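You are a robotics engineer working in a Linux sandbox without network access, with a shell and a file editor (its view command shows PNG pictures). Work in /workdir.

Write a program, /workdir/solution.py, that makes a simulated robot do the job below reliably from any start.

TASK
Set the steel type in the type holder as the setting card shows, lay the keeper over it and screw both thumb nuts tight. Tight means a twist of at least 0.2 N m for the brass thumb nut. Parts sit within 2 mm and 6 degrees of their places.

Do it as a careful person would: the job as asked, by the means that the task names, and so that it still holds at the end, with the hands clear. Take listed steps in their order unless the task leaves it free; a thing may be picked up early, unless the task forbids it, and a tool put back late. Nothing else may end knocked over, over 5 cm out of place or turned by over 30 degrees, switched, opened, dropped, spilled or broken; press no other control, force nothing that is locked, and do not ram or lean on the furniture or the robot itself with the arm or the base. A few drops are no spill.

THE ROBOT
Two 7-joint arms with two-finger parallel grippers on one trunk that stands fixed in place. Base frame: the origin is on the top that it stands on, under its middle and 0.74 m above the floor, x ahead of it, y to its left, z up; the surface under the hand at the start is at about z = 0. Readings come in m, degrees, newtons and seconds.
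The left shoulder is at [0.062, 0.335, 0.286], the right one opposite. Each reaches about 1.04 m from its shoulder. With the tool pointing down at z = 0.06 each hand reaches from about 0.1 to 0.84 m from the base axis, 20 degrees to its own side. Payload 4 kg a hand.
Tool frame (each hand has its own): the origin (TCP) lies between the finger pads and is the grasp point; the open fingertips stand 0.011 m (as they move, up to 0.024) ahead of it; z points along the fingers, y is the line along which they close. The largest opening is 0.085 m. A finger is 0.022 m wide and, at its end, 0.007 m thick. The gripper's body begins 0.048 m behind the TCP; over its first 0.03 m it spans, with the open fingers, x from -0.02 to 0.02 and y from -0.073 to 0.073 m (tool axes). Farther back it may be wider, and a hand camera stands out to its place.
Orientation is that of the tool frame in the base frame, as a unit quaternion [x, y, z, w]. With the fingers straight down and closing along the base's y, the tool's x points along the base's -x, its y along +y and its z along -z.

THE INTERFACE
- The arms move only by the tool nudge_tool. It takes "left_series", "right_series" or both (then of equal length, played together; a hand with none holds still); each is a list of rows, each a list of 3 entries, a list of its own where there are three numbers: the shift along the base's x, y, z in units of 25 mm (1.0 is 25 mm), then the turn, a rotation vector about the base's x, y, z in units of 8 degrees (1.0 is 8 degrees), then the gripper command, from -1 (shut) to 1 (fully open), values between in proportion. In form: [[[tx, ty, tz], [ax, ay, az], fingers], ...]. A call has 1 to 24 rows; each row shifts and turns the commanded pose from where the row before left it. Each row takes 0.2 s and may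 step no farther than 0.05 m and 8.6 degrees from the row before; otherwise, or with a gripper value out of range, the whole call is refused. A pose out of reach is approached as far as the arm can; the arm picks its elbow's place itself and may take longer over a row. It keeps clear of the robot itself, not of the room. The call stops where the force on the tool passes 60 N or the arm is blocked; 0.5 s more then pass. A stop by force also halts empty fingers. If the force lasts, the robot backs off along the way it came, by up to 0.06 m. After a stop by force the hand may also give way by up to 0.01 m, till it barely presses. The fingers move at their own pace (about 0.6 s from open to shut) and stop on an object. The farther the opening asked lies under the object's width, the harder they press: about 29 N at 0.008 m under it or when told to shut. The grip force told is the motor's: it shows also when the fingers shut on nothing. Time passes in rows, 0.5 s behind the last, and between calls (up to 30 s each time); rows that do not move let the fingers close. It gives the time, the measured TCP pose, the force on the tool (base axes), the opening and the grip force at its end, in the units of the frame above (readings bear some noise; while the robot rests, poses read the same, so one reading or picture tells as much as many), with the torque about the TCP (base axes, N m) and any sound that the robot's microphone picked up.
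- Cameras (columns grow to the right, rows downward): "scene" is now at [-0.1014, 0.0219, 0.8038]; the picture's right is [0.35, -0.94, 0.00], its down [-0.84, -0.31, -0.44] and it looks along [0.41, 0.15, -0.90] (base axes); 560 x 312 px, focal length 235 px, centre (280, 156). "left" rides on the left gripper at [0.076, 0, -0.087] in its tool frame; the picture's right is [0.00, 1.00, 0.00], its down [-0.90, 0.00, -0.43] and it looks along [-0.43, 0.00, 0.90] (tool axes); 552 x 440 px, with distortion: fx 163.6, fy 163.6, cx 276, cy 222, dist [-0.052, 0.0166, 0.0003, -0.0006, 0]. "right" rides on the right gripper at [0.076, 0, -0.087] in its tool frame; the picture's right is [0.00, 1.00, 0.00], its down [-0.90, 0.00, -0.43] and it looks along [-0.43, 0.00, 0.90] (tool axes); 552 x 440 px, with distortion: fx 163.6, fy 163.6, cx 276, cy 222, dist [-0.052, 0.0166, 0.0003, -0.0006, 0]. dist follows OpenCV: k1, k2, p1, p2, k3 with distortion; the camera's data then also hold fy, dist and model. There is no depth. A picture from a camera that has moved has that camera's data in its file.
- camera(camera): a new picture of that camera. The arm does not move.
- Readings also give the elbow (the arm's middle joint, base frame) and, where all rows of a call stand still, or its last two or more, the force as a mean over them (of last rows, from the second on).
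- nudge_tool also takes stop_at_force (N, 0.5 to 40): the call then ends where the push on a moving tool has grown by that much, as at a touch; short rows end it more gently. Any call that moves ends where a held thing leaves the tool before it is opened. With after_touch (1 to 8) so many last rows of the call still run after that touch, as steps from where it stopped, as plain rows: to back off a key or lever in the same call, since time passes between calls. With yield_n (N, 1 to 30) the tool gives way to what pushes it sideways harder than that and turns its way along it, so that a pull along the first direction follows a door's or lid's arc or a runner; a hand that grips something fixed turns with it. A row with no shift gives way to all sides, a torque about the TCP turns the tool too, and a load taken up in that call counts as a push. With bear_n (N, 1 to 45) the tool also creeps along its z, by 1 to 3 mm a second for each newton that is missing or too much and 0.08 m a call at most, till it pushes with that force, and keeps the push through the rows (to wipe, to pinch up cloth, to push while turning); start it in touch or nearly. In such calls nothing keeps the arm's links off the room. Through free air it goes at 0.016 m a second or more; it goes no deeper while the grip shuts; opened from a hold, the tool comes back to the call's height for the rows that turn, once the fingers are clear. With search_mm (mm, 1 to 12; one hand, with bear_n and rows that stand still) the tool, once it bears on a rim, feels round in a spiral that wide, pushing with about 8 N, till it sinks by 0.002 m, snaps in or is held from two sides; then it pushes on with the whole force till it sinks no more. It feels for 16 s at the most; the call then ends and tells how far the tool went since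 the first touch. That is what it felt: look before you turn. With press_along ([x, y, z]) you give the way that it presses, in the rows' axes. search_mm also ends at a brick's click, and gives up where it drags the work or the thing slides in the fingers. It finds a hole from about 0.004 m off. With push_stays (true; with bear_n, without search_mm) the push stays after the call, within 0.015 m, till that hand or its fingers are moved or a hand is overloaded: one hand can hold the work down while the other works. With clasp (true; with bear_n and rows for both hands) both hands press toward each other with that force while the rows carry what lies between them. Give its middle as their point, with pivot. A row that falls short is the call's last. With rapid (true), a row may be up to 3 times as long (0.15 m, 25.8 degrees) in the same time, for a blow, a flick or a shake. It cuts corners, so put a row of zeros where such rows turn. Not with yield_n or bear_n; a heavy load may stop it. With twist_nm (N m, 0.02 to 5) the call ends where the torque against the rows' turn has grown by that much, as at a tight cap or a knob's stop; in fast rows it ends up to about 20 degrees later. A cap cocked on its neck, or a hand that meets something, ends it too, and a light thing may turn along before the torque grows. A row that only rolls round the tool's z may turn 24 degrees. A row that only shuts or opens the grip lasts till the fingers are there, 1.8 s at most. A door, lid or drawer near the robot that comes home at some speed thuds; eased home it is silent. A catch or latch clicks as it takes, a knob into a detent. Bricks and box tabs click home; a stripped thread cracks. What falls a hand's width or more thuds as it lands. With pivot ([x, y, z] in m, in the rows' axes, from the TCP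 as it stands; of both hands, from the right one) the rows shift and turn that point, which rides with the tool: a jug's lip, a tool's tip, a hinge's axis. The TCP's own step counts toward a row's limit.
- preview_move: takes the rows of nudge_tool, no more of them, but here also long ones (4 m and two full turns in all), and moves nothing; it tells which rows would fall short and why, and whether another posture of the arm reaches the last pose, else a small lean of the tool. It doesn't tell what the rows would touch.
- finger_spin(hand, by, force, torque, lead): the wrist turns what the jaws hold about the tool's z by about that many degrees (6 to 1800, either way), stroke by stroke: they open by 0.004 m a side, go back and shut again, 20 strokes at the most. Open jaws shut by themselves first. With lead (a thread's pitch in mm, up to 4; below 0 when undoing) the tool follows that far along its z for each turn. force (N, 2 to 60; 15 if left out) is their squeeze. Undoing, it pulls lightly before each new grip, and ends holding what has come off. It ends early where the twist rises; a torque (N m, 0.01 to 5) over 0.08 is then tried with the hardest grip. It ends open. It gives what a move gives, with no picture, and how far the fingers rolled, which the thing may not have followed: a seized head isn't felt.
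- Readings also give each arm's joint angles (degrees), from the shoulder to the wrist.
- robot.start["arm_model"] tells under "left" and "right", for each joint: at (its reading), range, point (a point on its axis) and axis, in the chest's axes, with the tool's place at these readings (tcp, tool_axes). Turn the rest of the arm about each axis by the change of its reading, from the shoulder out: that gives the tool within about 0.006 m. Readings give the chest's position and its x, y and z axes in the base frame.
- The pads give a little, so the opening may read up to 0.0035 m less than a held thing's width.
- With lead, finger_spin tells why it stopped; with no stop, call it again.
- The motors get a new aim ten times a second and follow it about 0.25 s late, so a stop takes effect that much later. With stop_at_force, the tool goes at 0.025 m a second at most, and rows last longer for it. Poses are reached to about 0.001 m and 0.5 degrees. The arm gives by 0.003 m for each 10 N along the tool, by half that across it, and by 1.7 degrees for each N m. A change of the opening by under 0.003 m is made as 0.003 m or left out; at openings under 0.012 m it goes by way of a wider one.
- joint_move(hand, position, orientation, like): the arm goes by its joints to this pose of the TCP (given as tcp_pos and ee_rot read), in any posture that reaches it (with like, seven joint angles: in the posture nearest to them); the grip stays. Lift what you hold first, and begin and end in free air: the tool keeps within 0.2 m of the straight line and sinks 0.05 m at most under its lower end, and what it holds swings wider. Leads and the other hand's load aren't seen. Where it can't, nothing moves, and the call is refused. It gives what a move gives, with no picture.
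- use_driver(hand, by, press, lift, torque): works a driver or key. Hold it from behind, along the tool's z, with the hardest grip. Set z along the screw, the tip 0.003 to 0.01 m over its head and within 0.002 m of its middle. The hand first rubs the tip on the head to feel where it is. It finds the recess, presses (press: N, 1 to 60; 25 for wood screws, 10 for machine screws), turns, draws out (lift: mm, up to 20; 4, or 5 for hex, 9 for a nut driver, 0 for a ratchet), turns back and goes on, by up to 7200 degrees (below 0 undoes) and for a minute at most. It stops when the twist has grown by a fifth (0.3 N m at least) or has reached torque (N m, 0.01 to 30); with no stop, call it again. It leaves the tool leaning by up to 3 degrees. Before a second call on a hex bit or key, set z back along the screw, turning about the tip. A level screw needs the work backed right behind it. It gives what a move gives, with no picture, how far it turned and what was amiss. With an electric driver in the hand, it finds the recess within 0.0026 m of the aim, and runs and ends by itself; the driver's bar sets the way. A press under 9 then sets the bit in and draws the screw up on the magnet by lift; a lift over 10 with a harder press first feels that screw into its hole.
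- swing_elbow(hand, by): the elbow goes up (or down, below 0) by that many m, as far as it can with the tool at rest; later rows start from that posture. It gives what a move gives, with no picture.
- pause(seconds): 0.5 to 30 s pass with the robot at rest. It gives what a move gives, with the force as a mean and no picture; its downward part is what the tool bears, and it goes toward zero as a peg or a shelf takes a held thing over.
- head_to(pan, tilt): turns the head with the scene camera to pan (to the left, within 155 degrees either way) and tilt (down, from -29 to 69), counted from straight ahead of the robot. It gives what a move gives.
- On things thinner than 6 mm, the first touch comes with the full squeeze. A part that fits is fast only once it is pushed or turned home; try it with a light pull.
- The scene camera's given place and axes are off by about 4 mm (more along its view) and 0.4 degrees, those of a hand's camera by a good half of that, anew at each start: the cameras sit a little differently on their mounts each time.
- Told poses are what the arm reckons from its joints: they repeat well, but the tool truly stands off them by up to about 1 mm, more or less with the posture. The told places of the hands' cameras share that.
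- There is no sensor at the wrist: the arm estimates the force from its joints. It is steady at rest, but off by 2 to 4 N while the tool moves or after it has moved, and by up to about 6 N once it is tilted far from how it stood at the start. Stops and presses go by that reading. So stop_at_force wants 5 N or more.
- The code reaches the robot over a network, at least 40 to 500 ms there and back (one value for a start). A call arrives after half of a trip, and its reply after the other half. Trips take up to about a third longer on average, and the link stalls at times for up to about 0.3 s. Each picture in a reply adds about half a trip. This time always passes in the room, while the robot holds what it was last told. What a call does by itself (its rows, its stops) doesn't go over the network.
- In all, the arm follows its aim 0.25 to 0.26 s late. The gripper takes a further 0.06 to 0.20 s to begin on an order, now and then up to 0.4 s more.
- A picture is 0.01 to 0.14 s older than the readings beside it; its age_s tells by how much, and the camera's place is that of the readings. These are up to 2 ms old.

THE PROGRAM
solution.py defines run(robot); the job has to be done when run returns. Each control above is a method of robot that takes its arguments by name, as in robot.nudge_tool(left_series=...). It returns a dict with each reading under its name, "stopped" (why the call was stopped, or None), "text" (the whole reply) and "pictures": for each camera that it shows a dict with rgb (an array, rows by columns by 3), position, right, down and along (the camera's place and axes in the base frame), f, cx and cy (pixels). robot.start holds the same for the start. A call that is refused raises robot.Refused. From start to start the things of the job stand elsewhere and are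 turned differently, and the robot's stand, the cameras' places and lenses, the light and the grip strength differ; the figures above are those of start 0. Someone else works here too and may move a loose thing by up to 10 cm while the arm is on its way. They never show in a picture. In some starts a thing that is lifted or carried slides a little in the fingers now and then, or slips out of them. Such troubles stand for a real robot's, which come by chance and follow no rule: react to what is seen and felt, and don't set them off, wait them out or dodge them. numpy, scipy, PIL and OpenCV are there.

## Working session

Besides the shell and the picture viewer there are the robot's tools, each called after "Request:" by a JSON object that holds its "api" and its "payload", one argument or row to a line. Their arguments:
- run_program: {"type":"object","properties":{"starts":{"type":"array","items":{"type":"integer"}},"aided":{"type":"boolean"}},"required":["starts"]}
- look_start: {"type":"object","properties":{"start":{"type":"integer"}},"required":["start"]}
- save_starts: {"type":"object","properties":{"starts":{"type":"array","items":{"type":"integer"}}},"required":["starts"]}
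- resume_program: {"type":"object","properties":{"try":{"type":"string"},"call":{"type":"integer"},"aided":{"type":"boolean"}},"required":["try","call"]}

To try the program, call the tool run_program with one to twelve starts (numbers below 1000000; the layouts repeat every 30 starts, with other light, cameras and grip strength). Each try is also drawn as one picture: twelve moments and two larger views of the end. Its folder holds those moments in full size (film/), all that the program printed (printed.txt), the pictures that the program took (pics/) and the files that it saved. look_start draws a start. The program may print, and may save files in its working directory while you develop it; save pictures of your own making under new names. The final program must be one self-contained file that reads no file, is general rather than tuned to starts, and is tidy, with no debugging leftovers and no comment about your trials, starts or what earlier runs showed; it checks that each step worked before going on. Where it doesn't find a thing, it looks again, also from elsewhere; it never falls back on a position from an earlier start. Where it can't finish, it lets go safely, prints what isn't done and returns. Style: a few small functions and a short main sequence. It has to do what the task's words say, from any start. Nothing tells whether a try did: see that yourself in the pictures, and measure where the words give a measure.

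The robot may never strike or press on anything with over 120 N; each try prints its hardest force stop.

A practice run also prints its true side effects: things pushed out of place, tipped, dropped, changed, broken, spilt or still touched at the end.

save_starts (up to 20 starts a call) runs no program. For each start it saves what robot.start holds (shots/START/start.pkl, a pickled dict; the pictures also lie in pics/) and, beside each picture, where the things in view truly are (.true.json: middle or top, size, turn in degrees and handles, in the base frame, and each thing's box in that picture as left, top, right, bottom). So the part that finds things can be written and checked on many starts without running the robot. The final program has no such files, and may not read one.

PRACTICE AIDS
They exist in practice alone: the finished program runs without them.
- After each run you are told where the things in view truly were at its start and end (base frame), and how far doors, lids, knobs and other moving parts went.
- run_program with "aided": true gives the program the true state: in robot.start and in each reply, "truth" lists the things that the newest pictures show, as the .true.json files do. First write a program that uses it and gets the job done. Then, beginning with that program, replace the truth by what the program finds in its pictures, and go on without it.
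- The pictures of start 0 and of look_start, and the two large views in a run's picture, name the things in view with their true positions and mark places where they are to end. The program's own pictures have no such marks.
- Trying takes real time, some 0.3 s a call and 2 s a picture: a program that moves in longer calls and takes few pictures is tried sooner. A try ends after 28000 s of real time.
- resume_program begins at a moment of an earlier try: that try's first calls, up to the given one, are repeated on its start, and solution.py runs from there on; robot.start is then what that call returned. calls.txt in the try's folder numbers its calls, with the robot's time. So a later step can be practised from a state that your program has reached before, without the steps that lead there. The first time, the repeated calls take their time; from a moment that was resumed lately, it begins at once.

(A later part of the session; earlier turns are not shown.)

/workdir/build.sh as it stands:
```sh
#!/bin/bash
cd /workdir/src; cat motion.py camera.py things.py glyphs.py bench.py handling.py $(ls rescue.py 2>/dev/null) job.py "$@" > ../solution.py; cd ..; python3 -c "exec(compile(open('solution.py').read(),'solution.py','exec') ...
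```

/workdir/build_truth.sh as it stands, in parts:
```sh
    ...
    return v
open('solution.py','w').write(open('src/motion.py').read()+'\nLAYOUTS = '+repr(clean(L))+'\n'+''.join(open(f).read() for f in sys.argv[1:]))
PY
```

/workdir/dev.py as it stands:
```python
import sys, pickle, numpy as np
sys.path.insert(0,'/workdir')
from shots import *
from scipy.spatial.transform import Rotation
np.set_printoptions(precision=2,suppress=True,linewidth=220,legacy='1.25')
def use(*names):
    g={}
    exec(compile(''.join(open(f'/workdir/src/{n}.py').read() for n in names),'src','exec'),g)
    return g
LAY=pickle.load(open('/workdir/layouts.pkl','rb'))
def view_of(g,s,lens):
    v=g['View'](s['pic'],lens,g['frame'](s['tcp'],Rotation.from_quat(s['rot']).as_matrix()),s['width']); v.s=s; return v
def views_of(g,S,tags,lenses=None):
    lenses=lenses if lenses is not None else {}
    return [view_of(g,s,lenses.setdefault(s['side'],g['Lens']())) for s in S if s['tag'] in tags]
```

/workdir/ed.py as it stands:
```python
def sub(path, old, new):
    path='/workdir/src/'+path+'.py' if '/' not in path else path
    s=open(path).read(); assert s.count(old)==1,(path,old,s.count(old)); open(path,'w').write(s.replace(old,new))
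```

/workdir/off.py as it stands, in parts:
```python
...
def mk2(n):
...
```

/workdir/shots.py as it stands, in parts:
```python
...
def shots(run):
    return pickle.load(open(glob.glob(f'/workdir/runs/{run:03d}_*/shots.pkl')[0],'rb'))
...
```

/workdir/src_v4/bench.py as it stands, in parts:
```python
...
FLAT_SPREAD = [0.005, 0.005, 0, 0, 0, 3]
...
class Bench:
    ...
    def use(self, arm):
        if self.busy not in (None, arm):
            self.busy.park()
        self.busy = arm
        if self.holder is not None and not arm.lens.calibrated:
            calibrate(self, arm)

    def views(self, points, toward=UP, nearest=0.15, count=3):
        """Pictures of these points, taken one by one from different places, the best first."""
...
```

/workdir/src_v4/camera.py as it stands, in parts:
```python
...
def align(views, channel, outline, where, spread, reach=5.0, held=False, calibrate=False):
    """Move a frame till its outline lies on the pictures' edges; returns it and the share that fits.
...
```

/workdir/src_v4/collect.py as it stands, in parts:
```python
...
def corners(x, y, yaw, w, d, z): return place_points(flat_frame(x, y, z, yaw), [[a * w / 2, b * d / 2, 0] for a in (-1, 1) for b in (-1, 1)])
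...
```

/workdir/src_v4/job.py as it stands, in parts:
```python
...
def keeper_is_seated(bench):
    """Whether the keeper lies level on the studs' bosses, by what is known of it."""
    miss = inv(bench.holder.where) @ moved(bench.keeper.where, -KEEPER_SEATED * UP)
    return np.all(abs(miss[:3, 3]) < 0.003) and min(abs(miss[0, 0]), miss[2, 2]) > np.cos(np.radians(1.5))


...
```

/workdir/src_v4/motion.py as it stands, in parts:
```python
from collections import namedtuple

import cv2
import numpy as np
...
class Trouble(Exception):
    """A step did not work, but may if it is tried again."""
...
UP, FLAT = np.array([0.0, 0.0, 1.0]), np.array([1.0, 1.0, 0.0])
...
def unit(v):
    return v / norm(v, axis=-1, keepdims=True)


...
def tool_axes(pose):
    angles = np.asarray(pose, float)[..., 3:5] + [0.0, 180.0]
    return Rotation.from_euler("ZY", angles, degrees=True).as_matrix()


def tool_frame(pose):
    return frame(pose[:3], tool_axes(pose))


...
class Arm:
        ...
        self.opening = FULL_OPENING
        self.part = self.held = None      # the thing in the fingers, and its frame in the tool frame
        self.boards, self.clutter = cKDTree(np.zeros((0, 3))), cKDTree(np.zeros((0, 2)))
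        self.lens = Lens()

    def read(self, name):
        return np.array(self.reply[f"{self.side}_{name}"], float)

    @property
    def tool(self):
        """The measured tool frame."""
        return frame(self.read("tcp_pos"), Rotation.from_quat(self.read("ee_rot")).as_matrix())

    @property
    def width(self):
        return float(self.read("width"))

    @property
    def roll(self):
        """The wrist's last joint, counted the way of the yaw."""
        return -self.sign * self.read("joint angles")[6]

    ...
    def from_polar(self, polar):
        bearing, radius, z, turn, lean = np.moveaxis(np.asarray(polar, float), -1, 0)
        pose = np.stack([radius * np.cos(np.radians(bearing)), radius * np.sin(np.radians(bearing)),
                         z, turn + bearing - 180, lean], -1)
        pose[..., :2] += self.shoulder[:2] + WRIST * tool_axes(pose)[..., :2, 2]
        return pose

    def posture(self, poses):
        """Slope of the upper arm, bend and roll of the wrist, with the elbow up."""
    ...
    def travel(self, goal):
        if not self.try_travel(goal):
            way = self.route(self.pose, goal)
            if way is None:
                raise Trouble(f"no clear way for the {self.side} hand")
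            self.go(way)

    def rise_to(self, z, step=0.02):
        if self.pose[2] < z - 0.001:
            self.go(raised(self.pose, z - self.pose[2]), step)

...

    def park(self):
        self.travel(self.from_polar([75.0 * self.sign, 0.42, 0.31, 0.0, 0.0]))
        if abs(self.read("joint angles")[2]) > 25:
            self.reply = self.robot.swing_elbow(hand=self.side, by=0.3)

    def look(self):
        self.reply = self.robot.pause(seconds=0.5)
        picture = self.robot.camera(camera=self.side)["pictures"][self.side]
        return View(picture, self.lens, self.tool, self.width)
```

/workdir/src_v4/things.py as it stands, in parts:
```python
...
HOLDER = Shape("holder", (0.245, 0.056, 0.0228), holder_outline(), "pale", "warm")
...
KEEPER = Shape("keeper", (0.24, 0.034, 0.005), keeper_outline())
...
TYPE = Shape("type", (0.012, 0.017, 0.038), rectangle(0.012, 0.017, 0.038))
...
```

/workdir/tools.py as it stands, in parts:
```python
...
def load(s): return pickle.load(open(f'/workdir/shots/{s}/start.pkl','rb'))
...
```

```bash
cd /workdir; cat > tmp/e40.py <<'EOF'
from ed import sub
sub('glyphs','TYPE_TOP = TYPE.size * UP\n','TYPE_TOP = TYPE.size * UP\nSAME_GLYPH = 0.78                 # the likeness from which a glyph counts as seen\n')
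sub('glyphs','if likeness > 0.6:','if likeness > 0.65:')
sub('handling','likeness > 0.33 + 0.45 * unit(view.origin - part.middle) @ part.where[:3, 2]','likeness > SAME_GLYPH')
sub('job','[0] < 0.7:','[0] < SAME_GLYPH:')
sub('rescue','[0] > 0.65 for view in views) >= 3','[0] > SAME_GLYPH for view in views) >= 3')
sub('bench','.min() > 0.72:','.min() > SAME_GLYPH:')
sub('job','''    views = list(bench.views(np.r_[holder.corners(0.01), keeper.corners()], count=2))
    holder.where = align(views, HOLDER.edge, HOLDER.outline, holder.where, FLAT_SPREAD)[0]
    keeper.where, fit = align(views, KEEPER.edge, KEEPER.outline, keeper.where, [0.003, 0.003, 0.004, 0, 2, 1])
    if fit < 0.6 or not keeper_is_seated(bench):
        raise Trouble("the keeper does not lie flat over the type")
''','''    laid = keeper.where
    for view in bench.views(np.r_[holder.corners(0.01), keeper.corners()]):
        holder.where = align([view], HOLDER.edge, HOLDER.outline, holder.where, FLAT_SPREAD)[0]
        keeper.where, fit = align([view], KEEPER.edge, KEEPER.outline, laid, [0.003, 0.003, 0.004, 0, 2, 1])
        if fit > 0.6 and keeper_is_seated(bench):
            return
    raise Trouble("the keeper does not lie flat over the type")
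''')
sub('motion','''        """Slope of the upper arm, bend and roll of the wrist, with the elbow up."""''','''        """Slope of the upper arm, bend and roll of the wrist and the bend's downward part, with the elbow up."""''')
sub('motion','''        fore = np.einsum("ni,nij->nj", unit(span - elbow), axes)
        return np.degrees([np.arctan2(elbow[:, 2], np.sum(elbow[:, :2] * unit(span[:, :2]), axis=1)),
                           np.arccos(np.clip(fore[:, 2], -1, 1)), np.arctan2(fore[:, 1], fore[:, 0])])
''','''        fore = np.einsum("ni,nij->nj", unit(span - elbow), axes)
        under_forearm = np.cross(unit(np.cross(UP, span)), unit(span - elbow))
        return np.degrees([np.arctan2(elbow[:, 2], np.sum(elbow[:, :2] * unit(span[:, :2]), axis=1)),
                           np.arccos(np.clip(fore[:, 2], -1, 1)), np.arctan2(fore[:, 1], fore[:, 0]),
                           np.arcsin(np.clip(np.sum(axes[:, :, 2] * under_forearm, axis=1), -1, 1))])
''')
sub('motion','slope, bend, roll = self.posture(poses)','slope, bend, roll, dip = self.posture(poses)')
sub('motion','np.c_[81 - slope, bend - 6, 112 - bend','np.c_[81 - slope, dip - 6, 112 - bend')
EOF
./py tmp/e40.py; cat > tmp/t40.py <<'EOF'
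from off import *
import glob
rows=[]
for f in sorted(glob.glob('runs/0[23][09]_start*/shots.pkl')):
    S=pickle.load(open(f,'rb')); b,line=mk2(0)
    for s in S:
        arm=b.arms[s['side']=='right']
        p=arm.posture(s['pose'][None])[:,0]
        rows.append([*p,s['q'][5],s['q'][2]])
rows=np.array(rows); print(len(rows))
fl=rows[:,4]<0
print('flipped',fl.sum(),np.percentile(rows[fl,3],[0,10,50,90,100]))
print('normal',np.percentile(rows[~fl,3],[0,1,5,10,50,90,100]))
print('q3',np.percentile(abs(rows[:,5]),[50,90,99,100]))
EOF
./py tmp/t40.py; ./py tmp/t30.py 2>&1 | tail -45
```

```text
2557
flipped 345 [-36.58  -2.14  47.02  74.36  88.37]
normal [-36.95 -20.81  11.7   22.25  47.07  74.54  89.36]
q3 [ 29.5   66.6   90.34 153.9 ]
0 rF24/24:13 lS-24/-24:7 rF0/-0:47 rF0/-0:47 lF-12/-12:12 lS-20/-20:8 rF0/-0:63 rF0/-0:64 rF0/-0:61 lF-4/-4:26 0.4
  keeper 6 ('right', array([  0.35,   0.23,   0.04, -76.  ,   0.  ]), array([  0.24,   0.23,   0.05, -90.  ,  -0.  ]), 7.016709298534876e-15)
  nut 0 [] 0.2
     stop 49 6228 ('left', array([   0.31,    0.39,    0.03, -180.  ,   -8.  ]), array([ 0.43,  0.06,  0.03, 45.  , -8.  ])) 13.7
  nut 256 ('left', array([   0.3 ,    0.39,    0.03, -180.  ,    0.  ]), array([   0.25,    0.12,    0.08, -150.  ,   -0.  ]), 17) 0.1
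  nut 224 ('right', array([  0.34,   0.03,   0.03, 140.  ,   0.  ]), array([  0.24,   0.34,   0.08, -10.  ,  -0.  ]), 1) 0.2
  nut 512 ('right', array([   0.34,    0.03,    0.03, -100.  ,    0.  ]), array([  0.25,   0.12,   0.08, -30.  ,  -0.  ]), 0) 0.2
3 lF0/-0:54 lF-4/-4:32 rS-24/-24:7 rS-24/-24:7 lF0/-0:40 lF0/-0:38 lF24/24:7 rS-28/-28:5 rS-28/-28:5 lF0/-0:31 0.4
  keeper 3 ('left', array([  0.28,  -0.19,   0.04, 101.  ,   0.  ]), array([ 0.19, -0.22,  0.05, 90.  , -0.  ]), 7.0167092985348775e-15)
  nut 224 ('left', array([   0.28,   -0.02,    0.03, -180.  ,    0.  ]), array([   0.19,   -0.12,    0.08, -170.  ,   -0.  ]), 0) 0.2
  nut 96 ('left', array([   0.28,   -0.02,    0.03, -120.  ,    0.  ]), array([   0.2 ,   -0.33,    0.08, -130.  ,   -0.  ]), 6) 0.2
  nut 0 [] 0.2
     stop 35 4984 ('right', array([  0.32,  -0.35,   0.03, 140.  ,  -8.  ]), array([   0.35,    0.02,    0.03, -130.  ,   -8.  ])) 11.3
  nut 0 [] 0.1
     stop 35 4984 ('right', array([  0.32,  -0.35,   0.03, 140.  ,  -8.  ]), array([   0.35,    0.02,    0.03, -130.  ,   -8.  ])) 11.2
5 rF0/-0:38 rF12/12:16 lF0/-0:59 lF0/-0:39 rF16/16:21 rF0/-0:28 lF0/-0:79 lF0/-0:47 lF0/-0:42 rF4/4:38 0.5
  keeper 15 ('right', array([   0.34,    0.11,    0.04, -108.  ,    0.  ]), array([  0.24,   0.13,   0.05, -90.  ,  -0.  ]), 7.016709298534876e-15)
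  nut 224 ('right', array([   0.35,    0.3 ,    0.03, -180.  ,    0.  ]), array([  0.24,   0.23,   0.08, -30.  ,  -0.  ]), 1) 0.1
  nut 480 ('right', array([  0.35,   0.3 ,   0.03, -80.  ,   0.  ]), array([  0.25,   0.02,   0.08, -30.  ,  -0.  ]), 0) 0.1
  nut 224 ('right', array([   0.34,   -0.05,    0.03, -100.  ,    0.  ]), array([  0.24,   0.23,   0.08, -30.  ,  -0.  ]), 1) 0.1
  nut 480 ('right', array([  0.34,  -0.05,   0.03, -80.  ,   0.  ]), array([  0.25,   0.03,   0.08, -30.  ,  -0.  ]), 0) 0.1
11 rF20/20:7 lS-24/-24:7 rF0/-0:47 rF0/-0:49 lS-20/-20:8 lS-24/-24:8 rF0/-0:65 rF0/-0:66 rF0/-0:62 lF0/-0:16 0.4
  keeper 6 ('right', array([  0.33,   0.22,   0.04, -80.  ,   0.  ]), array([  0.24,   0.23,   0.05, -90.  ,  -0.  ]), 7.016709298534876e-15)
  nut 0 [] 0.2
     stop 35 2846 ('left', array([   0.29,    0.39,    0.03, -160.  ,   -8.  ]), array([ 0.31, -0.06,  0.03, 20.  , -8.  ])) 11.5
  nut 0 [] 0.2
     stop 48 3741 ('left', array([   0.29,    0.39,    0.03, -160.  ,   -8.  ]), array([  0.35,   0.42,   0.03, 155.  ,  -8.  ])) 13.1
  nut 224 ('right', array([  0.33,   0.03,   0.03, 140.  ,   0.  ]), array([  0.24,   0.34,   0.08, -10.  ,  -0.  ]), 1) 0.2
  nut 512 ('right', array([   0.33,    0.03,    0.03, -100.  ,    0.  ]), array([  0.24,   0.12,   0.08, -30.  ,  -0.  ]), 0) 0.2
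22 lF0/-0:85 rF0/-0:69 lF16/16:8 rF-4/-4:11 lF0/-0:67 lF0/-0:67 lF12/12:17 lF20/20:13 rS-20/-20:8 lF0/-0:56 0.4
  keeper 18 ('left', array([ 0.38, -0.17,  0.04, 72.  ,  0.  ]), array([ 0.24, -0.17,  0.05, 90.  , -0.  ]), 7.016709298534876e-15)
  nut 448 ('left', array([   0.38,    0.04,    0.03, -160.  ,    0.  ]), array([   0.24,   -0.07,    0.08, -150.  ,   -0.  ]), 1) 0.2
  nut 256 ('left', array([   0.38,    0.04,    0.03, -180.  ,    0.  ]), array([   0.25,   -0.28,    0.08, -170.  ,   -0.  ]), 0) 0.1
  nut 224 ('right', array([   0.41,   -0.35,    0.03, -120.  ,    0.  ]), array([  0.24,  -0.06,   0.08, -30.  ,  -0.  ]), 8) 0.1
  nut 0 [] 0.1
     stop 57 8448 ('right', array([   0.41,   -0.35,    0.03, -180.  ,    0.  ]), array([  0.43,  -0.26,   0.03, 180.  ,  -0.  ])) 12.5
26 rF0/-0:18 rF16/16:9 rF-4/-4:38 lF-8/-8:38 rF16/16:11 rS0/-0:5 rF0/-0:63 lF0/-0:66 lF0/-0:51 rF4/4:19 0.5
  keeper 15 ('right', array([  0.26,   0.18,   0.04, -90.  ,   0.  ]), array([  0.2 ,   0.13,   0.05, -90.  ,  -0.  ]), 7.016709298534876e-15)
  nut 0 [] 0.2
     stop 78 9612 ('right', array([   0.3 ,    0.34,    0.03, -100.  ,    8.  ]), array([  0.35,   0.14,   0.03, -55.  ,   8.  ])) 16.3
  nut 0 [] 0.2
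     stop 87 10130 ('right', array([   0.3 ,    0.34,    0.03, -100.  ,    8.  ]), array([  0.35,   0.14,   0.03, -55.  ,   8.  ])) 16.8
  nut 224 ('right', array([  0.35,  -0.07,   0.03, -60.  ,   0.  ]), array([  0.19,   0.23,   0.08, -10.  ,  -0.  ]), 1) 0.2
  nut 448 ('right', array([   0.35,   -0.07,    0.03, -100.  ,    0.  ]), array([  0.2 ,   0.03,   0.08, -30.  ,  -0.  ]), 1) 0.1
```

```bash
cd /workdir; cat > tmp/t41.py <<'EOF'
from off import *
import glob
for f in sorted(glob.glob('runs/0[23][09]_start*/shots.pkl')):
    S=pickle.load(open(f,'rb'))
    fl=[(s['call'],s['side'],s['tag'],np.round(s['q']).astype(int).tolist()) for s in S if s['q'][5]<0]
    big=[(s['call'],s['side'],s['tag'],np.round(s['q']).astype(int).tolist()) for s in S if abs(s['q'][2])>70]
    print(f,len(fl),fl[:1],len(big),big[:1])
EOF
./py tmp/t41.py; tail -5 runs/030_start0/calls.txt; head -20 runs/030_start0/calls.txt
```

```text
runs/029_start18/shots.pkl 0 [] 0 []
runs/029_start19/shots.pkl 4 [(280, 'right', 'views/look_round', [16, 40, -50, 134, -66, -7, -61])] 5 [(13, 'left', 'survey/persist', [-16, 42, -88, 87, 30, 93, 99])]
runs/029_start20/shots.pkl 0 [] 0 []
runs/029_start22/shots.pkl 0 [] 2 [(57, 'right', 'views/read_card', [114, 42, 71, 123, -8, 13, -51])]
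runs/029_start26/shots.pkl 0 [] 0 []
runs/029_start28/shots.pkl 0 [] 0 []
runs/029_start3/shots.pkl 0 [] 1 [(44, 'right', 'calibrate/new', [-10, 37, -72, 138, 44, 42, 85])]
runs/029_start5/shots.pkl 1 [(352, 'left', 'views/look_round', [30, 50, -58, 122, -60, -37, -99])] 0 []
runs/029_start9/shots.pkl 0 [] 22 [(13, 'left', 'survey/persist', [-16, 40, -85, 87, 28, 92, 101])]
runs/030_start0/shots.pkl 85 [(183, 'right', 'views/locate', [50, 65, -69, 74, -121, -79, 64])] 43 [(187, 'right', 'views/look_round', [37, 71, -81, 84, -115, -89, 137])]
runs/030_start1/shots.pkl 7 [(885, 'left', 'views/look_round', [13, 60, -66, 133, -43, -57, -111])] 0 []
runs/030_start10/shots.pkl 53 [(194, 'right', 'views/look_round', [21, 67, -79, 89, -106, -79, 104])] 26 [(194, 'right', 'views/look_round', [21, 67, -79, 89, -106, -79, 104])]
runs/030_start2/shots.pkl 1 [(625, 'right', 'views/look_round', [105, 50, 48, 119, 38, -29, 115])] 0 []
runs/030_start4/shots.pkl 0 [] 7 [(659, 'left', 'views/look_round', [-9, 43, -80, 122, 43, 57, 55])]
runs/030_start6/shots.pkl 34 [(222, 'left', 'views/look_round', [21, 46, -56, 131, -47, -23, -96])] 21 [(164, 'left', 'calibrate/new', [18, 38, -72, 105, 32, 70, 110])]
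runs/030_start7/shots.pkl 150 [(268, 'left', 'views/locate', [65, 16, -6, 140, -158, -25, 74])] 66 [(349, 'right', 'views/look_round', [-25, 38, -72, 137, -134, -49, 128])]
runs/030_start8/shots.pkl 10 [(599, 'right', 'views/look_round', [49, 34, -24, 129, -22, -20, -147])] 4 [(275, 'left', 'views/look_round', [-28, 23, 70, 135, -14, 47, -117])]
1459 2422.6 s preview_move
1460 2428.2 s nudge_tool
1461 2430.4 s pause
1462 2433.7 s nudge_tool
1463 2436.9 s swing_elbow
1 0.1 s preview_move
2 5.5 s nudge_tool
3 7.3 s swing_elbow
4 7.5 s preview_move
5 12.9 s nudge_tool
6 15.3 s nudge_tool
7 17.1 s swing_elbow
8 17.3 s preview_move
9 22.8 s nudge_tool
10 28.3 s nudge_tool
11 30.2 s nudge_tool
12 31.4 s pause
13 31.6 s camera
14 31.9 s preview_move
15 37.4 s nudge_tool
16 42.8 s nudge_tool
17 44.7 s nudge_tool
18 44.9 s preview_move
19 50.4 s nudge_tool
20 55.9 s nudge_tool
```

```bash
cd /workdir; cat > tmp/e41.py <<'EOF'
from ed import sub
sub('motion','''        if abs(self.read("joint angles")[2]) > 25:
            self.reply = self.robot.swing_elbow(hand=self.side, by=0.3)
''','''        if self.contorted(25):
            self.reply = self.robot.joint_move(hand=self.side, position=self.aim[:3, 3].tolist(), like=PARKED_JOINTS,
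                                               orientation=Rotation.from_matrix(self.aim[:3, :3]).as_quat().tolist())
''')
sub('motion','''    # -- reach
''','''    def contorted(self, elbow_swing):
        """Whether the wrist is bent backward or the elbow has swung aside by more than an angle."""
        joints = self.read("joint angles")
        return joints[5] < 0 or abs(joints[2]) > elbow_swing

    # -- reach
''')
sub('motion','BACK_OF_BENCH = 0.61\n','BACK_OF_BENCH = 0.61\nPARKED_JOINTS = [-75, 15, 0, 88, 0, 77, 0]\n')
EOF
./py tmp/e41.py; cat > src/test1.py <<'EOF'


def run(robot):
    for side in ("right", "left"):
        arm = Arm(robot, side)
        print(side, arm.read("joint angles"), arm.pose)
        arm.rise_to(0.31, 0.04)
        arm.travel(arm.from_polar([75.0 * arm.sign, 0.42, 0.31, 0.0, 0.0]))
        print(arm.read("joint angles"), arm.reply["clock"])
        arm.park()
        print(arm.read("joint angles"), arm.reply["clock"], arm.off_aim, arm.reply["stopped"], arm.reply["text"][:300])
EOF
./build.sh test1.py
```

```text
1597 solution.py
```

Request:
{"api": "resume_program", "payload": {
  "try": "030_start7",
  "call": 349,
  "aided": true
}}

```text
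start 7: the program crashed; ended at 538 s after 13 calls; force stops 0; side effects: none; picture: runs/031_start7/film.png
truly, at the start (base frame, m): dash type middle [0.196, 0.402, 0.025], turned -87.0 degrees; letter k type middle [0.198, 0.37, 0.025], turned -87.0 degrees; figure two type middle [0.254, 0.452, 0.025], turned -87.0 degrees; letter p type middle [0.257, 0.388, 0.025], turned -87.0 degrees; figure three type middle [0.18, -0.123, 0.025], turned -73.0 degrees; figure five type middle [0.189, -0.153, 0.025], turned -73.0 degrees; letter l type middle [0.199, -0.184, 0.025], turned -73.0 degrees; figure seven type middle [0.232, -0.089, 0.025], turned -73.0 degrees; figure four type middle [0.251, -0.15, 0.025], turned -73.0 degrees; type keeper middle [0.359, 0.116, 0.02], turned -80.0 degrees; brass thumb nut middle [0.303, 0.291, 0.008], turned -78.0 degrees; brass thumb nut middle [0.322, -0.093, 0.008], turned -57.0 degrees; type holder leaflet middle [0.514, -0.093, 0.133], turned -90.0 degrees; setting card middle [0.526, 0.346, 0.133], turned -89.0 degrees; letter f type middle [0.242, -0.12, 0.025], turned -73.0 degrees; keeper rest middle [0.359, 0.116, 0.009], turned -80.0 degrees
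truly, at the end (base frame, m): figure seven type middle [0.342, -0.222, 0.019], turned 175.0 degrees; dash type middle [0.196, 0.402, 0.025], turned -87.0 degrees; figure two type middle [0.254, 0.452, 0.025], turned -87.0 degrees; letter p type middle [0.257, 0.388, 0.025], turned -87.0 degrees; figure three type middle [0.18, -0.123, 0.025], turned -73.0 degrees; figure five type middle [0.189, -0.153, 0.025], turned -73.0 degrees; letter l type middle [0.199, -0.184, 0.025], turned -73.0 degrees; figure seven type middle [0.232, -0.089, 0.025], turned -73.0 degrees; figure four type middle [0.251, -0.15, 0.025], turned -73.0 degrees; type keeper middle [0.359, 0.116, 0.02], turned -80.0 degrees; brass thumb nut middle [0.303, 0.291, 0.008], turned -78.0 degrees; brass thumb nut middle [0.322, -0.093, 0.008], turned -57.0 degrees; outer plate middle [0.212, -0.807, 0.02], turned -90.0 degrees; push-on clip middle [0.267, -0.807, 0.019], turned -90.0 degrees; outer plate middle [0.322, -0.807, 0.02], turned -90.0 degrees; inner plate middle [0.212, -0.913, 0.02], turned -90.0 degrees
right [ -24.7   37.5  -71.8  136.8 -133.5  -49.2  127.7] [ 2.53300000e-01 -2.39000000e-01  9.75000000e-02 -1.50034553e+02
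 -7.59278858e+00]
[-120.8   44.9  -92.6   85.7 -135.3  -94.8  136.7] 521.5
[-74.9  15.7   0.3  87.5   0.   76.8   0.4] 534.3 False None clock: 534.3
left_tcp_pos: [0.1684, 0.7359, 0.3083]
left_ee_rot: [0.793, 0.61, 0.001, 0.0]
left_ft_force: [0.7, -1.1, -0.8]
left_ft_torque: [0.31, -0.06, 0.0]
left_width: 0.0281
left_finger_force: 0.0
left_joint angles: [-92.6, 17.4, -23.7, 87.1, -173.0, -76.8, 173.2]
left_elbow: [0.0481, 0.4529, 0.
left [ -92.6   17.4  -23.7   87.1 -173.1  -76.8  173.3] [ 1.68400000e-01  7.35900000e-01  3.08300000e-01 -1.04862871e+02
  9.07849661e-02]
[ -94.3   17.7  -26.2   86.8 -172.2  -77.3  172.4] 536.7
Traceback (most recent call last):
  File "solution.py", line 1596, in run
    arm.park()
    ~~~~~~~~^^
  File "solution.py", line 380, in park
    self.reply = self.robot.joint_move(hand=self.side, position=self.aim[:3, 3].tolist(), like=PARKED_JOINTS,
                 ~~~~~~~~~~~~~~~~~~~~~^^^^^^^^^^^^^^^^^^^^^^^^^^^^^^^^^^^^^^^^^^^^^^^^^^^^^^^^^^^^^^^^^^^^^^^
Refused: it found no way there; nothing moved
```

```bash
cd /workdir; cat > tmp/e42.py <<'EOF'
from ed import sub
s=open('src/motion.py').read()
a=s.index('    def park(self):'); b=s.index('    def look(self):')
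s=s[:a]+'''    def park(self):
        """Go to the side of the bench and put the wrist and the elbow in order there."""
        home = self.from_polar([75.0 * self.sign, 0.42, 0.31, 0.0, 0.0])
        if self.bent_back:
            self.travel(self.from_polar([75.0 * self.sign, 0.42, 0.42, 0.0, 50.0]))
            with suppress(self.robot.Refused):
                self.reply = self.robot.joint_move(hand=self.side, position=home[:3].tolist(), like=PARKED_JOINTS,
                                                   orientation=Rotation.from_matrix(tool_axes(home)).as_quat().tolist())
                self.aim = tool_frame(home)
        self.travel(home)
        if abs(self.read("joint angles")[2]) > 25:
            self.reply = self.robot.swing_elbow(hand=self.side, by=0.3)

'''+s[b:]
a=s.index('    def contorted('); b=s.index('    # -- reach')
s=s[:a]+'''    @property
    def bent_back(self):
        """Whether the wrist has flipped over, which narrows its range."""
        return self.read("joint angles")[5] < 0

'''+s[b:]
s=s.replace('from collections import namedtuple\n','from collections import namedtuple\nfrom contextlib import suppress\n')
open('src/motion.py','w').write(s)
sub('bench','''        if self.busy not in (None, arm):
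            self.busy.park()
''','''        if self.busy and (self.busy is not arm or arm.bent_back):
            self.busy.park()
''')
EOF
./py tmp/e42.py; cat > src/test1.py <<'EOF'


def run(robot):
    for side in ("right", "left"):
        arm = Arm(robot, side)
        print(side, arm.read("joint angles"))
        arm.rise_to(0.31, 0.04)
        arm.park()
        print(arm.read("joint angles"), arm.reply["clock"], arm.off_aim, arm.reply["stopped"])
EOF
./build.sh test1.py
```

```text
1603 solution.py
```

Request:
{"api": "resume_program", "payload": {
  "try": "030_start7",
  "call": 349,
  "aided": true
}}

```text
start 7: the program ran to its end; ended at 547 s after 13 calls; force stops 0; side effects: none; picture: runs/032_start7/film.png
truly, at the start (base frame, m): dash type middle [0.196, 0.402, 0.025], turned -87.0 degrees; letter k type middle [0.198, 0.37, 0.025], turned -87.0 degrees; figure two type middle [0.254, 0.452, 0.025], turned -87.0 degrees; letter p type middle [0.257, 0.388, 0.025], turned -87.0 degrees; figure three type middle [0.18, -0.123, 0.025], turned -73.0 degrees; figure five type middle [0.189, -0.153, 0.025], turned -73.0 degrees; letter l type middle [0.199, -0.184, 0.025], turned -73.0 degrees; figure seven type middle [0.232, -0.089, 0.025], turned -73.0 degrees; figure four type middle [0.251, -0.15, 0.025], turned -73.0 degrees; type keeper middle [0.359, 0.116, 0.02], turned -80.0 degrees; brass thumb nut middle [0.303, 0.291, 0.008], turned -78.0 degrees; brass thumb nut middle [0.322, -0.093, 0.008], turned -57.0 degrees; type holder leaflet middle [0.514, -0.093, 0.133], turned -90.0 degrees; setting card middle [0.526, 0.346, 0.133], turned -89.0 degrees; letter f type middle [0.242, -0.12, 0.025], turned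 -73.0 degrees; keeper rest middle [0.359, 0.116, 0.009], turned -80.0 degrees
truly, at the end (base frame, m): figure seven type middle [0.342, -0.222, 0.019], turned 175.0 degrees; dash type middle [0.196, 0.402, 0.025], turned -87.0 degrees; figure two type middle [0.254, 0.452, 0.025], turned -87.0 degrees; letter p type middle [0.257, 0.388, 0.025], turned -87.0 degrees; figure three type middle [0.18, -0.123, 0.025], turned -73.0 degrees; figure five type middle [0.189, -0.153, 0.025], turned -73.0 degrees; letter l type middle [0.199, -0.184, 0.025], turned -73.0 degrees; figure seven type middle [0.232, -0.089, 0.025], turned -73.0 degrees; figure four type middle [0.251, -0.15, 0.025], turned -73.0 degrees; type keeper middle [0.359, 0.116, 0.02], turned -80.0 degrees; brass thumb nut middle [0.303, 0.291, 0.008], turned -78.0 degrees; brass thumb nut middle [0.322, -0.093, 0.008], turned -57.0 degrees; outer plate middle [0.212, -0.807, 0.02], turned -90.0 degrees; push-on clip middle [0.267, -0.807, 0.019], turned -90.0 degrees; outer plate middle [0.322, -0.807, 0.02], turned -90.0 degrees; inner plate middle [0.212, -0.913, 0.02], turned -90.0 degrees
right [ -24.7   37.5  -71.8  136.8 -133.5  -49.2  127.7]
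[-75.3  15.6   0.   87.5  -0.1  76.7   0.3] 532.5 False None
left [ -92.6   17.4  -23.7   87.1 -173.1  -76.8  173.3]
[-73.7  15.5   1.8  87.6  -0.4  76.7   0.6] 546.8 False None
```

```bash
cd /workdir; ./build.sh devlog.py
```

```text
1704 solution.py
```

Request:
{"api": "run_program", "payload": {
  "starts": [11,12,13,14,15,16,17,21],
  "aided": true
}}

```text
start 11: the program ran to its end; ended at 1176 s after 646 calls; force stops 0; side effects: none; picture: runs/033_start11/film.png
truly, at the start (base frame, m): figure seven type middle [0.216, 0.573, 0.025], turned -106.0 degrees; dash type middle [0.198, 0.512, 0.025], turned -106.0 degrees; letter k type middle [0.189, 0.481, 0.025], turned -106.0 degrees; figure two type middle [0.269, 0.541, 0.025], turned -106.0 degrees; letter p type middle [0.251, 0.48, 0.025], turned -106.0 degrees; figure three type middle [0.187, -0.005, 0.025], turned -108.0 degrees; figure five type middle [0.177, -0.035, 0.025], turned -108.0 degrees; letter l type middle [0.167, -0.066, 0.025], turned -108.0 degrees; figure seven type middle [0.249, -0.008, 0.025], turned -108.0 degrees; figure four type middle [0.229, -0.069, 0.025], turned -108.0 degrees; type keeper middle [0.328, 0.216, 0.02], turned -80.0 degrees; brass thumb nut middle [0.289, 0.388, 0.008], turned -56.0 degrees; brass thumb nut middle [0.325, 0.03, 0.008], turned -107.0 degrees; setting card middle [0.527, 0.351, 0.133], turned -92.0 degrees; type holder leaflet middle [0.527, -0.122, 0.133], turned -96.0 degrees; figure one type middle [0.26, 0.51, 0.025], turned -106.0 degrees
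truly, at the end (base frame, m): figure seven type middle [0.245, 0.286, 0.027], turned -91.0 degrees; dash type middle [0.245, 0.222, 0.027], turned -91.0 degrees; letter p type middle [0.245, 0.158, 0.027], turned -90.0 degrees; figure three type middle [0.245, 0.27, 0.027], turned -90.0 degrees; letter l type middle [0.245, 0.174, 0.027], turned -90.0 degrees; figure seven type middle [0.245, 0.206, 0.027], turned -90.0 degrees; figure four type middle [0.245, 0.19, 0.027], turned -91.0 degrees; type keeper middle [0.245, 0.23, 0.039], turned -90.0 degrees; brass thumb nut middle [0.245, 0.336, 0.049], turned -33.0 degrees; brass thumb nut middle [0.245, 0.124, 0.049], turned -108.0 degrees; outer plate middle [0.212, -0.707, 0.02], turned -90.0 degrees; inner plate middle [0.212, -0.813, 0.02], turned -90.0 degrees; push-on clip middle [0.267, -0.707, 0.019], turned -90.0 degrees; inner plate middle [0.267, -0.813, 0.02], turned -90.0 degrees; plate board middle [0.295, -0.76, 0.011], turned -90.0 degrees; outer plate middle [0.322, -0.707, 0.02], turned -90.0 degrees

start 12: the program ran to its end; ended at 1103 s after 617 calls; force stops 0; side effects: none; picture: runs/033_start12/film.png
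truly, at the start (base frame, m): figure seven type middle [0.176, 0.42, 0.025], turned -55.0 degrees; dash type middle [0.212, 0.367, 0.025], turned -55.0 degrees; letter k type middle [0.231, 0.341, 0.025], turned -55.0 degrees; figure two type middle [0.234, 0.441, 0.025], turned -55.0 degrees; letter p type middle [0.271, 0.388, 0.025], turned -55.0 degrees; figure three type middle [0.158, -0.122, 0.025], turned -73.0 degrees; figure five type middle [0.167, -0.153, 0.025], turned -73.0 degrees; letter l type middle [0.176, -0.183, 0.025], turned -73.0 degrees; figure seven type middle [0.21, -0.089, 0.025], turned -73.0 degrees; figure four type middle [0.229, -0.151, 0.025], turned -73.0 degrees; type keeper middle [0.395, 0.151, 0.02], turned -103.0 degrees; brass thumb nut middle [0.305, 0.199, 0.008], turned -79.0 degrees; brass thumb nut middle [0.289, -0.115, 0.008], turned -89.0 degrees; setting card middle [0.592, 0.328, 0.133], turned -89.0 degrees; keeper rest middle [0.395, 0.151, 0.009], turned -103.0 degrees; figure one type middle [0.253, 0.415, 0.025], turned -55.0 degrees
truly, at the end (base frame, m): figure seven type middle [0.245, 0.186, 0.027], turned -90.0 degrees; dash type middle [0.245, 0.122, 0.027], turned -91.0 degrees; letter k type middle [0.245, 0.202, 0.027], turned -91.0 degrees; figure two type middle [0.245, 0.138, 0.027], turned -90.0 degrees; letter p type middle [0.245, 0.058, 0.027], turned -90.0 degrees; figure three type middle [0.245, 0.17, 0.027], turned -90.0 degrees; figure five type middle [0.245, 0.154, 0.027], turned -90.0 degrees; letter l type middle [0.245, 0.074, 0.027], turned -90.0 degrees; figure seven type middle [0.245, 0.106, 0.027], turned -90.0 degrees; figure four type middle [0.245, 0.09, 0.027],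 turned -91.0 degrees; type keeper middle [0.245, 0.13, 0.039], turned -90.0 degrees; brass thumb nut middle [0.245, 0.236, 0.049], turned 39.0 degrees; brass thumb nut middle [0.245, 0.024, 0.049], turned 24.0 degrees; outer plate middle [0.212, -0.807, 0.02], turned -90.0 degrees; push-on clip middle [0.267, -0.807, 0.019], turned -90.0 degrees; outer plate middle [0.322, -0.807, 0.02], turned -90.0 degrees

start 13: the program ran to its end; ended at 1459 s after 855 calls; force stops 0; side effects: none; picture: runs/033_start13/film.png
truly, at the start (base frame, m): figure seven type middle [0.252, 0.161, 0.025], turned -89.0 degrees; dash type middle [0.253, 0.097, 0.025], turned -89.0 degrees; letter k type middle [0.253, 0.065, 0.025], turned -89.0 degrees; figure two type middle [0.312, 0.146, 0.025], turned -89.0 degrees; letter p type middle [0.313, 0.082, 0.025], turned -89.0 degrees; figure three type middle [0.241, -0.39, 0.025], turned -92.0 degrees; figure five type middle [0.24, -0.422, 0.025], turned -92.0 degrees; letter l type middle [0.239, -0.454, 0.025], turned -92.0 degrees; figure seven type middle [0.302, -0.377, 0.025], turned -92.0 degrees; figure four type middle [0.3, -0.441, 0.025], turned -92.0 degrees; type keeper middle [0.364, -0.19, 0.02], turned -113.0 degrees; brass thumb nut middle [0.334, -0.031, 0.008], turned -107.0 degrees; brass thumb nut middle [0.363, -0.377, 0.008], turned -98.0 degrees; type holder leaflet middle [0.508, -0.555, 0.133], turned -86.0 degrees; setting card middle [0.56, -0.035, 0.133], turned -90.0 degrees; letter f type middle [0.301, -0.409, 0.025], turned -92.0 degrees
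truly, at the end (base frame, m): figure seven type middle [0.241, -0.194, 0.027], turned -92.0 degrees; dash type middle [0.241, -0.178, 0.027], turned -92.0 degrees; letter k type middle [0.244, -0.098, 0.027], turned -92.0 degrees; figure two type middle [0.241, -0.162, 0.027], turned -92.0 degrees; letter p type middle [0.239, -0.242, 0.027], turned -92.0 degrees; figure three type middle [0.242, -0.13, 0.027], turned -92.0 degrees; figure five type middle [0.242, -0.146, 0.027], turned -92.0 degrees; letter l type middle [0.239, -0.226, 0.027], turned -92.0 degrees; figure seven type middle [0.243, -0.114, 0.027], turned -91.0 degrees; figure four type middle [0.24, -0.21, 0.027], turned -92.0 degrees; type keeper middle [0.241, -0.171, 0.039], turned -92.0 degrees; brass thumb nut middle [0.238, -0.276, 0.049], turned 2.0 degrees; brass thumb nut middle [0.245, -0.064, 0.049], turned 6.0 degrees; type holder leaflet middle [0.508, -0.555, 0.133], turned -86.0 degrees

start 14: the program ran to its end; ended at 1237 s after 624 calls; force stops 0; side effects: none; picture: runs/033_start14/film.png
truly, at the start (base frame, m): figure seven type middle [0.256, 0.44, 0.025], turned -118.0 degrees; dash type middle [0.225, 0.384, 0.025], turned -118.0 degrees; letter k type middle [0.21, 0.356, 0.025], turned -118.0 degrees; figure two type middle [0.301, 0.398, 0.025], turned -118.0 degrees; letter p type middle [0.271, 0.342, 0.025], turned -118.0 degrees; figure three type middle [0.134, -0.115, 0.025], turned -70.0 degrees; figure five type middle [0.145, -0.145, 0.025], turned -70.0 degrees; letter l type middle [0.156, -0.175, 0.025], turned -70.0 degrees; figure seven type middle [0.185, -0.08, 0.025], turned -70.0 degrees; figure four type middle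 [0.207, -0.14, 0.025], turned -70.0 degrees; type keeper middle [0.39, 0.155, 0.02], turned -111.0 degrees; brass thumb nut middle [0.39, 0.341, 0.008], turned -70.0 degrees; brass thumb nut middle [0.363, -0.06, 0.008], turned -85.0 degrees; setting card middle [0.578, 0.329, 0.133], turned -86.0 degrees; keeper rest middle [0.39, 0.155, 0.009], turned -111.0 degrees; type holder middle [0.245, 0.13, 0.027], turned -90.0 degrees
truly, at the end (base frame, m): figure seven type middle [0.245, 0.187, 0.027], turned -90.0 degrees; dash type middle [0.244, 0.122, 0.027], turned -90.0 degrees; letter k type middle [0.244, 0.202, 0.027], turned -90.0 degrees; figure two type middle [0.244, 0.138, 0.027], turned -90.0 degrees; letter p type middle [0.244, 0.058, 0.027], turned -90.0 degrees; figure three type middle [0.244, 0.17, 0.027], turned -90.0 degrees; figure five type middle [0.245, 0.154, 0.027], turned -90.0 degrees; letter l type middle [0.244, 0.074, 0.027], turned -90.0 degrees; figure seven type middle [0.244, 0.106, 0.027], turned -90.0 degrees; figure four type middle [0.244, 0.09, 0.027], turned -90.0 degrees; type keeper middle [0.244, 0.131, 0.039], turned -90.0 degrees; brass thumb nut middle [0.244, 0.024, 0.049], turned 31.0 degrees; brass thumb nut middle [0.245, 0.236, 0.049], turned 76.0 degrees; outer plate middle [0.212, -0.807, 0.02], turned -90.0 degrees; push-on clip middle [0.267, -0.807, 0.019], turned -90.0 degrees; outer plate middle [0.322, -0.807, 0.02], turned -90.0 degrees

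start 15: the program ran to its end; ended at 1168 s after 604 calls; force stops 0; side effects: none; picture: runs/033_start15/film.png
truly, at the start (base frame, m): figure seven type middle [0.186, 0.412, 0.025], turned -104.0 degrees; dash type middle [0.171, 0.35, 0.025], turned -104.0 degrees; letter k type middle [0.163, 0.319, 0.025], turned -104.0 degrees; figure two type middle [0.24, 0.382, 0.025], turned -104.0 degrees; letter p type middle [0.225, 0.32, 0.025], turned -104.0 degrees; figure three type middle [0.118, -0.142, 0.025], turned -81.0 degrees; figure five type middle [0.123, -0.174, 0.025], turned -81.0 degrees; letter l type middle [0.128, -0.205, 0.025], turned -81.0 degrees; figure seven type middle [0.174, -0.116, 0.025], turned -81.0 degrees; figure four type middle [0.185, -0.18, 0.025], turned -81.0 degrees; type keeper middle [0.276, 0.125, 0.02], turned -86.0 degrees; brass thumb nut middle [0.325, 0.357, 0.008], turned -116.0 degrees; brass thumb nut middle [0.334, -0.082, 0.008], turned -125.0 degrees; setting card middle [0.486, 0.325, 0.133], turned -86.0 degrees; type holder leaflet middle [0.528, -0.124, 0.133], turned -86.0 degrees; keeper rest middle [0.276, 0.125, 0.009], turned -86.0 degrees
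truly, at the end (base frame, m): figure seven type middle [0.194, 0.106, 0.027], turned -90.0 degrees; dash type middle [0.194, 0.122, 0.027], turned -90.0 degrees; letter k type middle [0.194, 0.202, 0.027], turned -91.0 degrees; figure two type middle [0.194, 0.138, 0.027], turned -90.0 degrees; letter p type middle [0.194, 0.058, 0.027], turned -90.0 degrees; figure three type middle [0.195, 0.17, 0.027], turned -90.0 degrees; figure five type middle [0.194, 0.154, 0.027], turned -90.0 degrees; letter l type middle [0.194, 0.074, 0.027], turned -90.0 degrees; figure seven type middle [0.195, 0.186, 0.027], turned -90.0 degrees; figure four type middle [0.194, 0.09, 0.027], turned -90.0 degrees; type keeper middle [0.194, 0.13, 0.039], turned -90.0 degrees; brass thumb nut middle [0.194, 0.024, 0.049], turned -51.0 degrees; brass thumb nut middle [0.195, 0.236, 0.049], turned 19.0 degrees; outer plate middle [0.162, -0.807, 0.02], turned -90.0 degrees; push-on clip middle [0.217, -0.807, 0.019], turned -90.0 degrees; outer plate middle [0.272, -0.807, 0.02], turned -90.0 degrees

start 16: the program ran to its end; ended at 1081 s after 609 calls; force stops 0; side effects: none; picture: runs/033_start16/film.png
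truly, at the start (base frame, m): figure seven type middle [0.214, 0.451, 0.025], turned -60.0 degrees; dash type middle [0.247, 0.395, 0.025], turned -60.0 degrees; letter k type middle [0.263, 0.368, 0.025], turned -60.0 degrees; figure two type middle [0.274, 0.467, 0.025], turned -60.0 degrees; letter p type middle [0.306, 0.412, 0.025], turned -60.0 degrees; figure three type middle [0.148, -0.091, 0.025], turned -115.0 degrees; figure five type middle [0.134, -0.12, 0.025], turned -115.0 degrees; letter l type middle [0.12, -0.149, 0.025], turned -115.0 degrees; figure seven type middle [0.209, -0.102, 0.025], turned -115.0 degrees; figure four type middle [0.182, -0.16, 0.025], turned -115.0 degrees; type keeper middle [0.342, 0.117, 0.02], turned -103.0 degrees; brass thumb nut middle [0.332, 0.279, 0.008], turned -62.0 degrees; brass thumb nut middle [0.319, -0.073, 0.008], turned -108.0 degrees; type holder leaflet middle [0.537, -0.097, 0.133], turned -82.0 degrees; keeper rest middle [0.342, 0.117, 0.009], turned -103.0 degrees; setting card middle [0.509, 0.352, 0.133], turned -90.0 degrees
truly, at the end (base frame, m): figure seven type middle [0.245, 0.186, 0.027], turned -89.0 degrees; dash type middle [0.245, 0.121, 0.027], turned -89.0 degrees; letter k type middle [0.245, 0.201, 0.027], turned -90.0 degrees; figure two type middle [0.245, 0.138, 0.027], turned -90.0 degrees; letter p type middle [0.244, 0.058, 0.027], turned -90.0 degrees; figure three type middle [0.245, 0.169, 0.027], turned -91.0 degrees; figure five type middle [0.245, 0.154, 0.027], turned -90.0 degrees; letter l type middle [0.245, 0.073, 0.027], turned -88.0 degrees; figure seven type middle [0.245, 0.106, 0.027], turned -90.0 degrees; figure four type middle [0.245, 0.089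, 0.027], turned -90.0 degrees; type keeper middle [0.245, 0.13, 0.039], turned -90.0 degrees; brass thumb nut middle [0.245, 0.235, 0.049], turned 42.0 degrees; brass thumb nut middle [0.244, 0.023, 0.049], turned 54.0 degrees; outer plate middle [0.212, -0.807, 0.02], turned -90.0 degrees; push-on clip middle [0.267, -0.807, 0.019], turned -90.0 degrees; outer plate middle [0.322, -0.807, 0.02], turned -90.0 degrees

start 17: the program ran to its end; ended at 1061 s after 596 calls; force stops 0; side effects: none; picture: runs/033_start17/film.png
truly, at the start (base frame, m): figure seven type middle [0.209, 0.399, 0.025], turned -76.0 degrees; dash type middle [0.225, 0.337, 0.025], turned -76.0 degrees; letter k type middle [0.233, 0.306, 0.025], turned -76.0 degrees; figure two type middle [0.271, 0.398, 0.025], turned -76.0 degrees; letter p type middle [0.287, 0.336, 0.025], turned -76.0 degrees; figure seven type middle [0.233, -0.12, 0.025], turned -103.0 degrees; figure four type middle [0.219, -0.182, 0.025], turned -103.0 degrees; type keeper middle [0.342, 0.126, 0.02], turned -102.0 degrees; brass thumb nut middle [0.413, 0.332, 0.008], turned -87.0 degrees; brass thumb nut middle [0.33, -0.055, 0.008], turned -106.0 degrees; setting card middle [0.568, 0.324, 0.133], turned -84.0 degrees; type holder leaflet middle [0.54, -0.203, 0.133], turned -81.0 degrees; figure one type middle [0.279, 0.367, 0.025], turned -76.0 degrees; keeper rest middle [0.342, 0.126, 0.009], turned -102.0 degrees; type block middle [0.25, 0.36, 0.008], turned -76.0 degrees; letter f type middle [0.226, -0.151, 0.025], turned -103.0 degrees
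truly, at the end (base frame, m): figure seven type middle [0.245, 0.106, 0.027], turned -90.0 degrees; dash type middle [0.245, 0.122, 0.027], turned -90.0 degrees; letter k type middle [0.245, 0.202, 0.027], turned -90.0 degrees; figure two type middle [0.245, 0.138, 0.027], turned -90.0 degrees; letter p type middle [0.245, 0.058, 0.027], turned -90.0 degrees; figure three type middle [0.245, 0.17, 0.027], turned -90.0 degrees; figure five type middle [0.245, 0.154, 0.027], turned -90.0 degrees; letter l type middle [0.245, 0.074, 0.027], turned -90.0 degrees; figure seven type middle [0.245, 0.186, 0.027], turned -90.0 degrees; figure four type middle [0.245, 0.09, 0.027], turned -91.0 degrees; type keeper middle [0.245, 0.13, 0.039], turned -90.0 degrees; brass thumb nut middle [0.244, 0.024, 0.049], turned 11.0 degrees; brass thumb nut middle [0.245, 0.236, 0.049], turned 51.0 degrees; outer plate middle [0.212, -0.807, 0.02], turned -90.0 degrees; push-on clip middle [0.267, -0.807, 0.019], turned -90.0 degrees; outer plate middle [0.322, -0.807, 0.02], turned -90.0 degrees

start 21: the program ran to its end; ended at 1442 s after 683 calls; force stops 0; side effects: none; picture: runs/033_start21/film.png
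truly, at the start (base frame, m): figure seven type middle [0.126, 0.556, 0.025], turned -79.0 degrees; dash type middle [0.139, 0.493, 0.025], turned -79.0 degrees; letter k type middle [0.145, 0.461, 0.025], turned -79.0 degrees; figure two type middle [0.188, 0.551, 0.025], turned -79.0 degrees; letter p type middle [0.2, 0.488, 0.025], turned -79.0 degrees; figure three type middle [0.181, -0.038, 0.025], turned -63.0 degrees; figure five type middle [0.196, -0.067, 0.025], turned -63.0 degrees; letter l type middle [0.211, -0.095, 0.025], turned -63.0 degrees; figure seven type middle [0.227, 0.004, 0.025], turned -63.0 degrees; figure four type middle [0.256, -0.053, 0.025], turned -63.0 degrees; type keeper middle [0.349, 0.202, 0.02], turned -107.0 degrees; brass thumb nut middle [0.296, 0.456, 0.008], turned -101.0 degrees; brass thumb nut middle [0.449, 0.119, 0.008], turned -72.0 degrees; letter f type middle [0.242, -0.025, 0.025], turned -63.0 degrees; type holder leaflet middle [0.527, -0.159, 0.133], turned -95.0 degrees; type block middle [0.215, -0.038, 0.008], turned -63.0 degrees
truly, at the end (base frame, m): figure seven type middle [0.244, 0.206, 0.027], turned -90.0 degrees; dash type middle [0.244, 0.222, 0.027], turned -92.0 degrees; figure two type middle [0.244, 0.238, 0.027], turned -90.0 degrees; letter p type middle [0.244, 0.158, 0.027], turned -91.0 degrees; letter l type middle [0.244, 0.174, 0.027], turned -90.0 degrees; figure four type middle [0.244, 0.19, 0.027], turned -90.0 degrees; type keeper middle [0.244, 0.23, 0.039], turned -90.0 degrees; brass thumb nut middle [0.243, 0.124, 0.049], turned -44.0 degrees; brass thumb nut middle [0.245, 0.336, 0.049], turned -33.0 degrees; outer plate middle [0.212, -0.707, 0.02], turned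 -90.0 degrees; inner plate middle [0.212, -0.813, 0.02], turned -90.0 degrees; push-on clip middle [0.267, -0.707, 0.019], turned -90.0 degrees; inner plate middle [0.267, -0.813, 0.02], turned -90.0 degrees; plate board middle [0.295, -0.76, 0.011], turned -90.0 degrees; outer plate middle [0.322, -0.707, 0.02], turned -90.0 degrees; inner plate middle [0.322, -0.813, 0.02], turned -90.0 degrees
```

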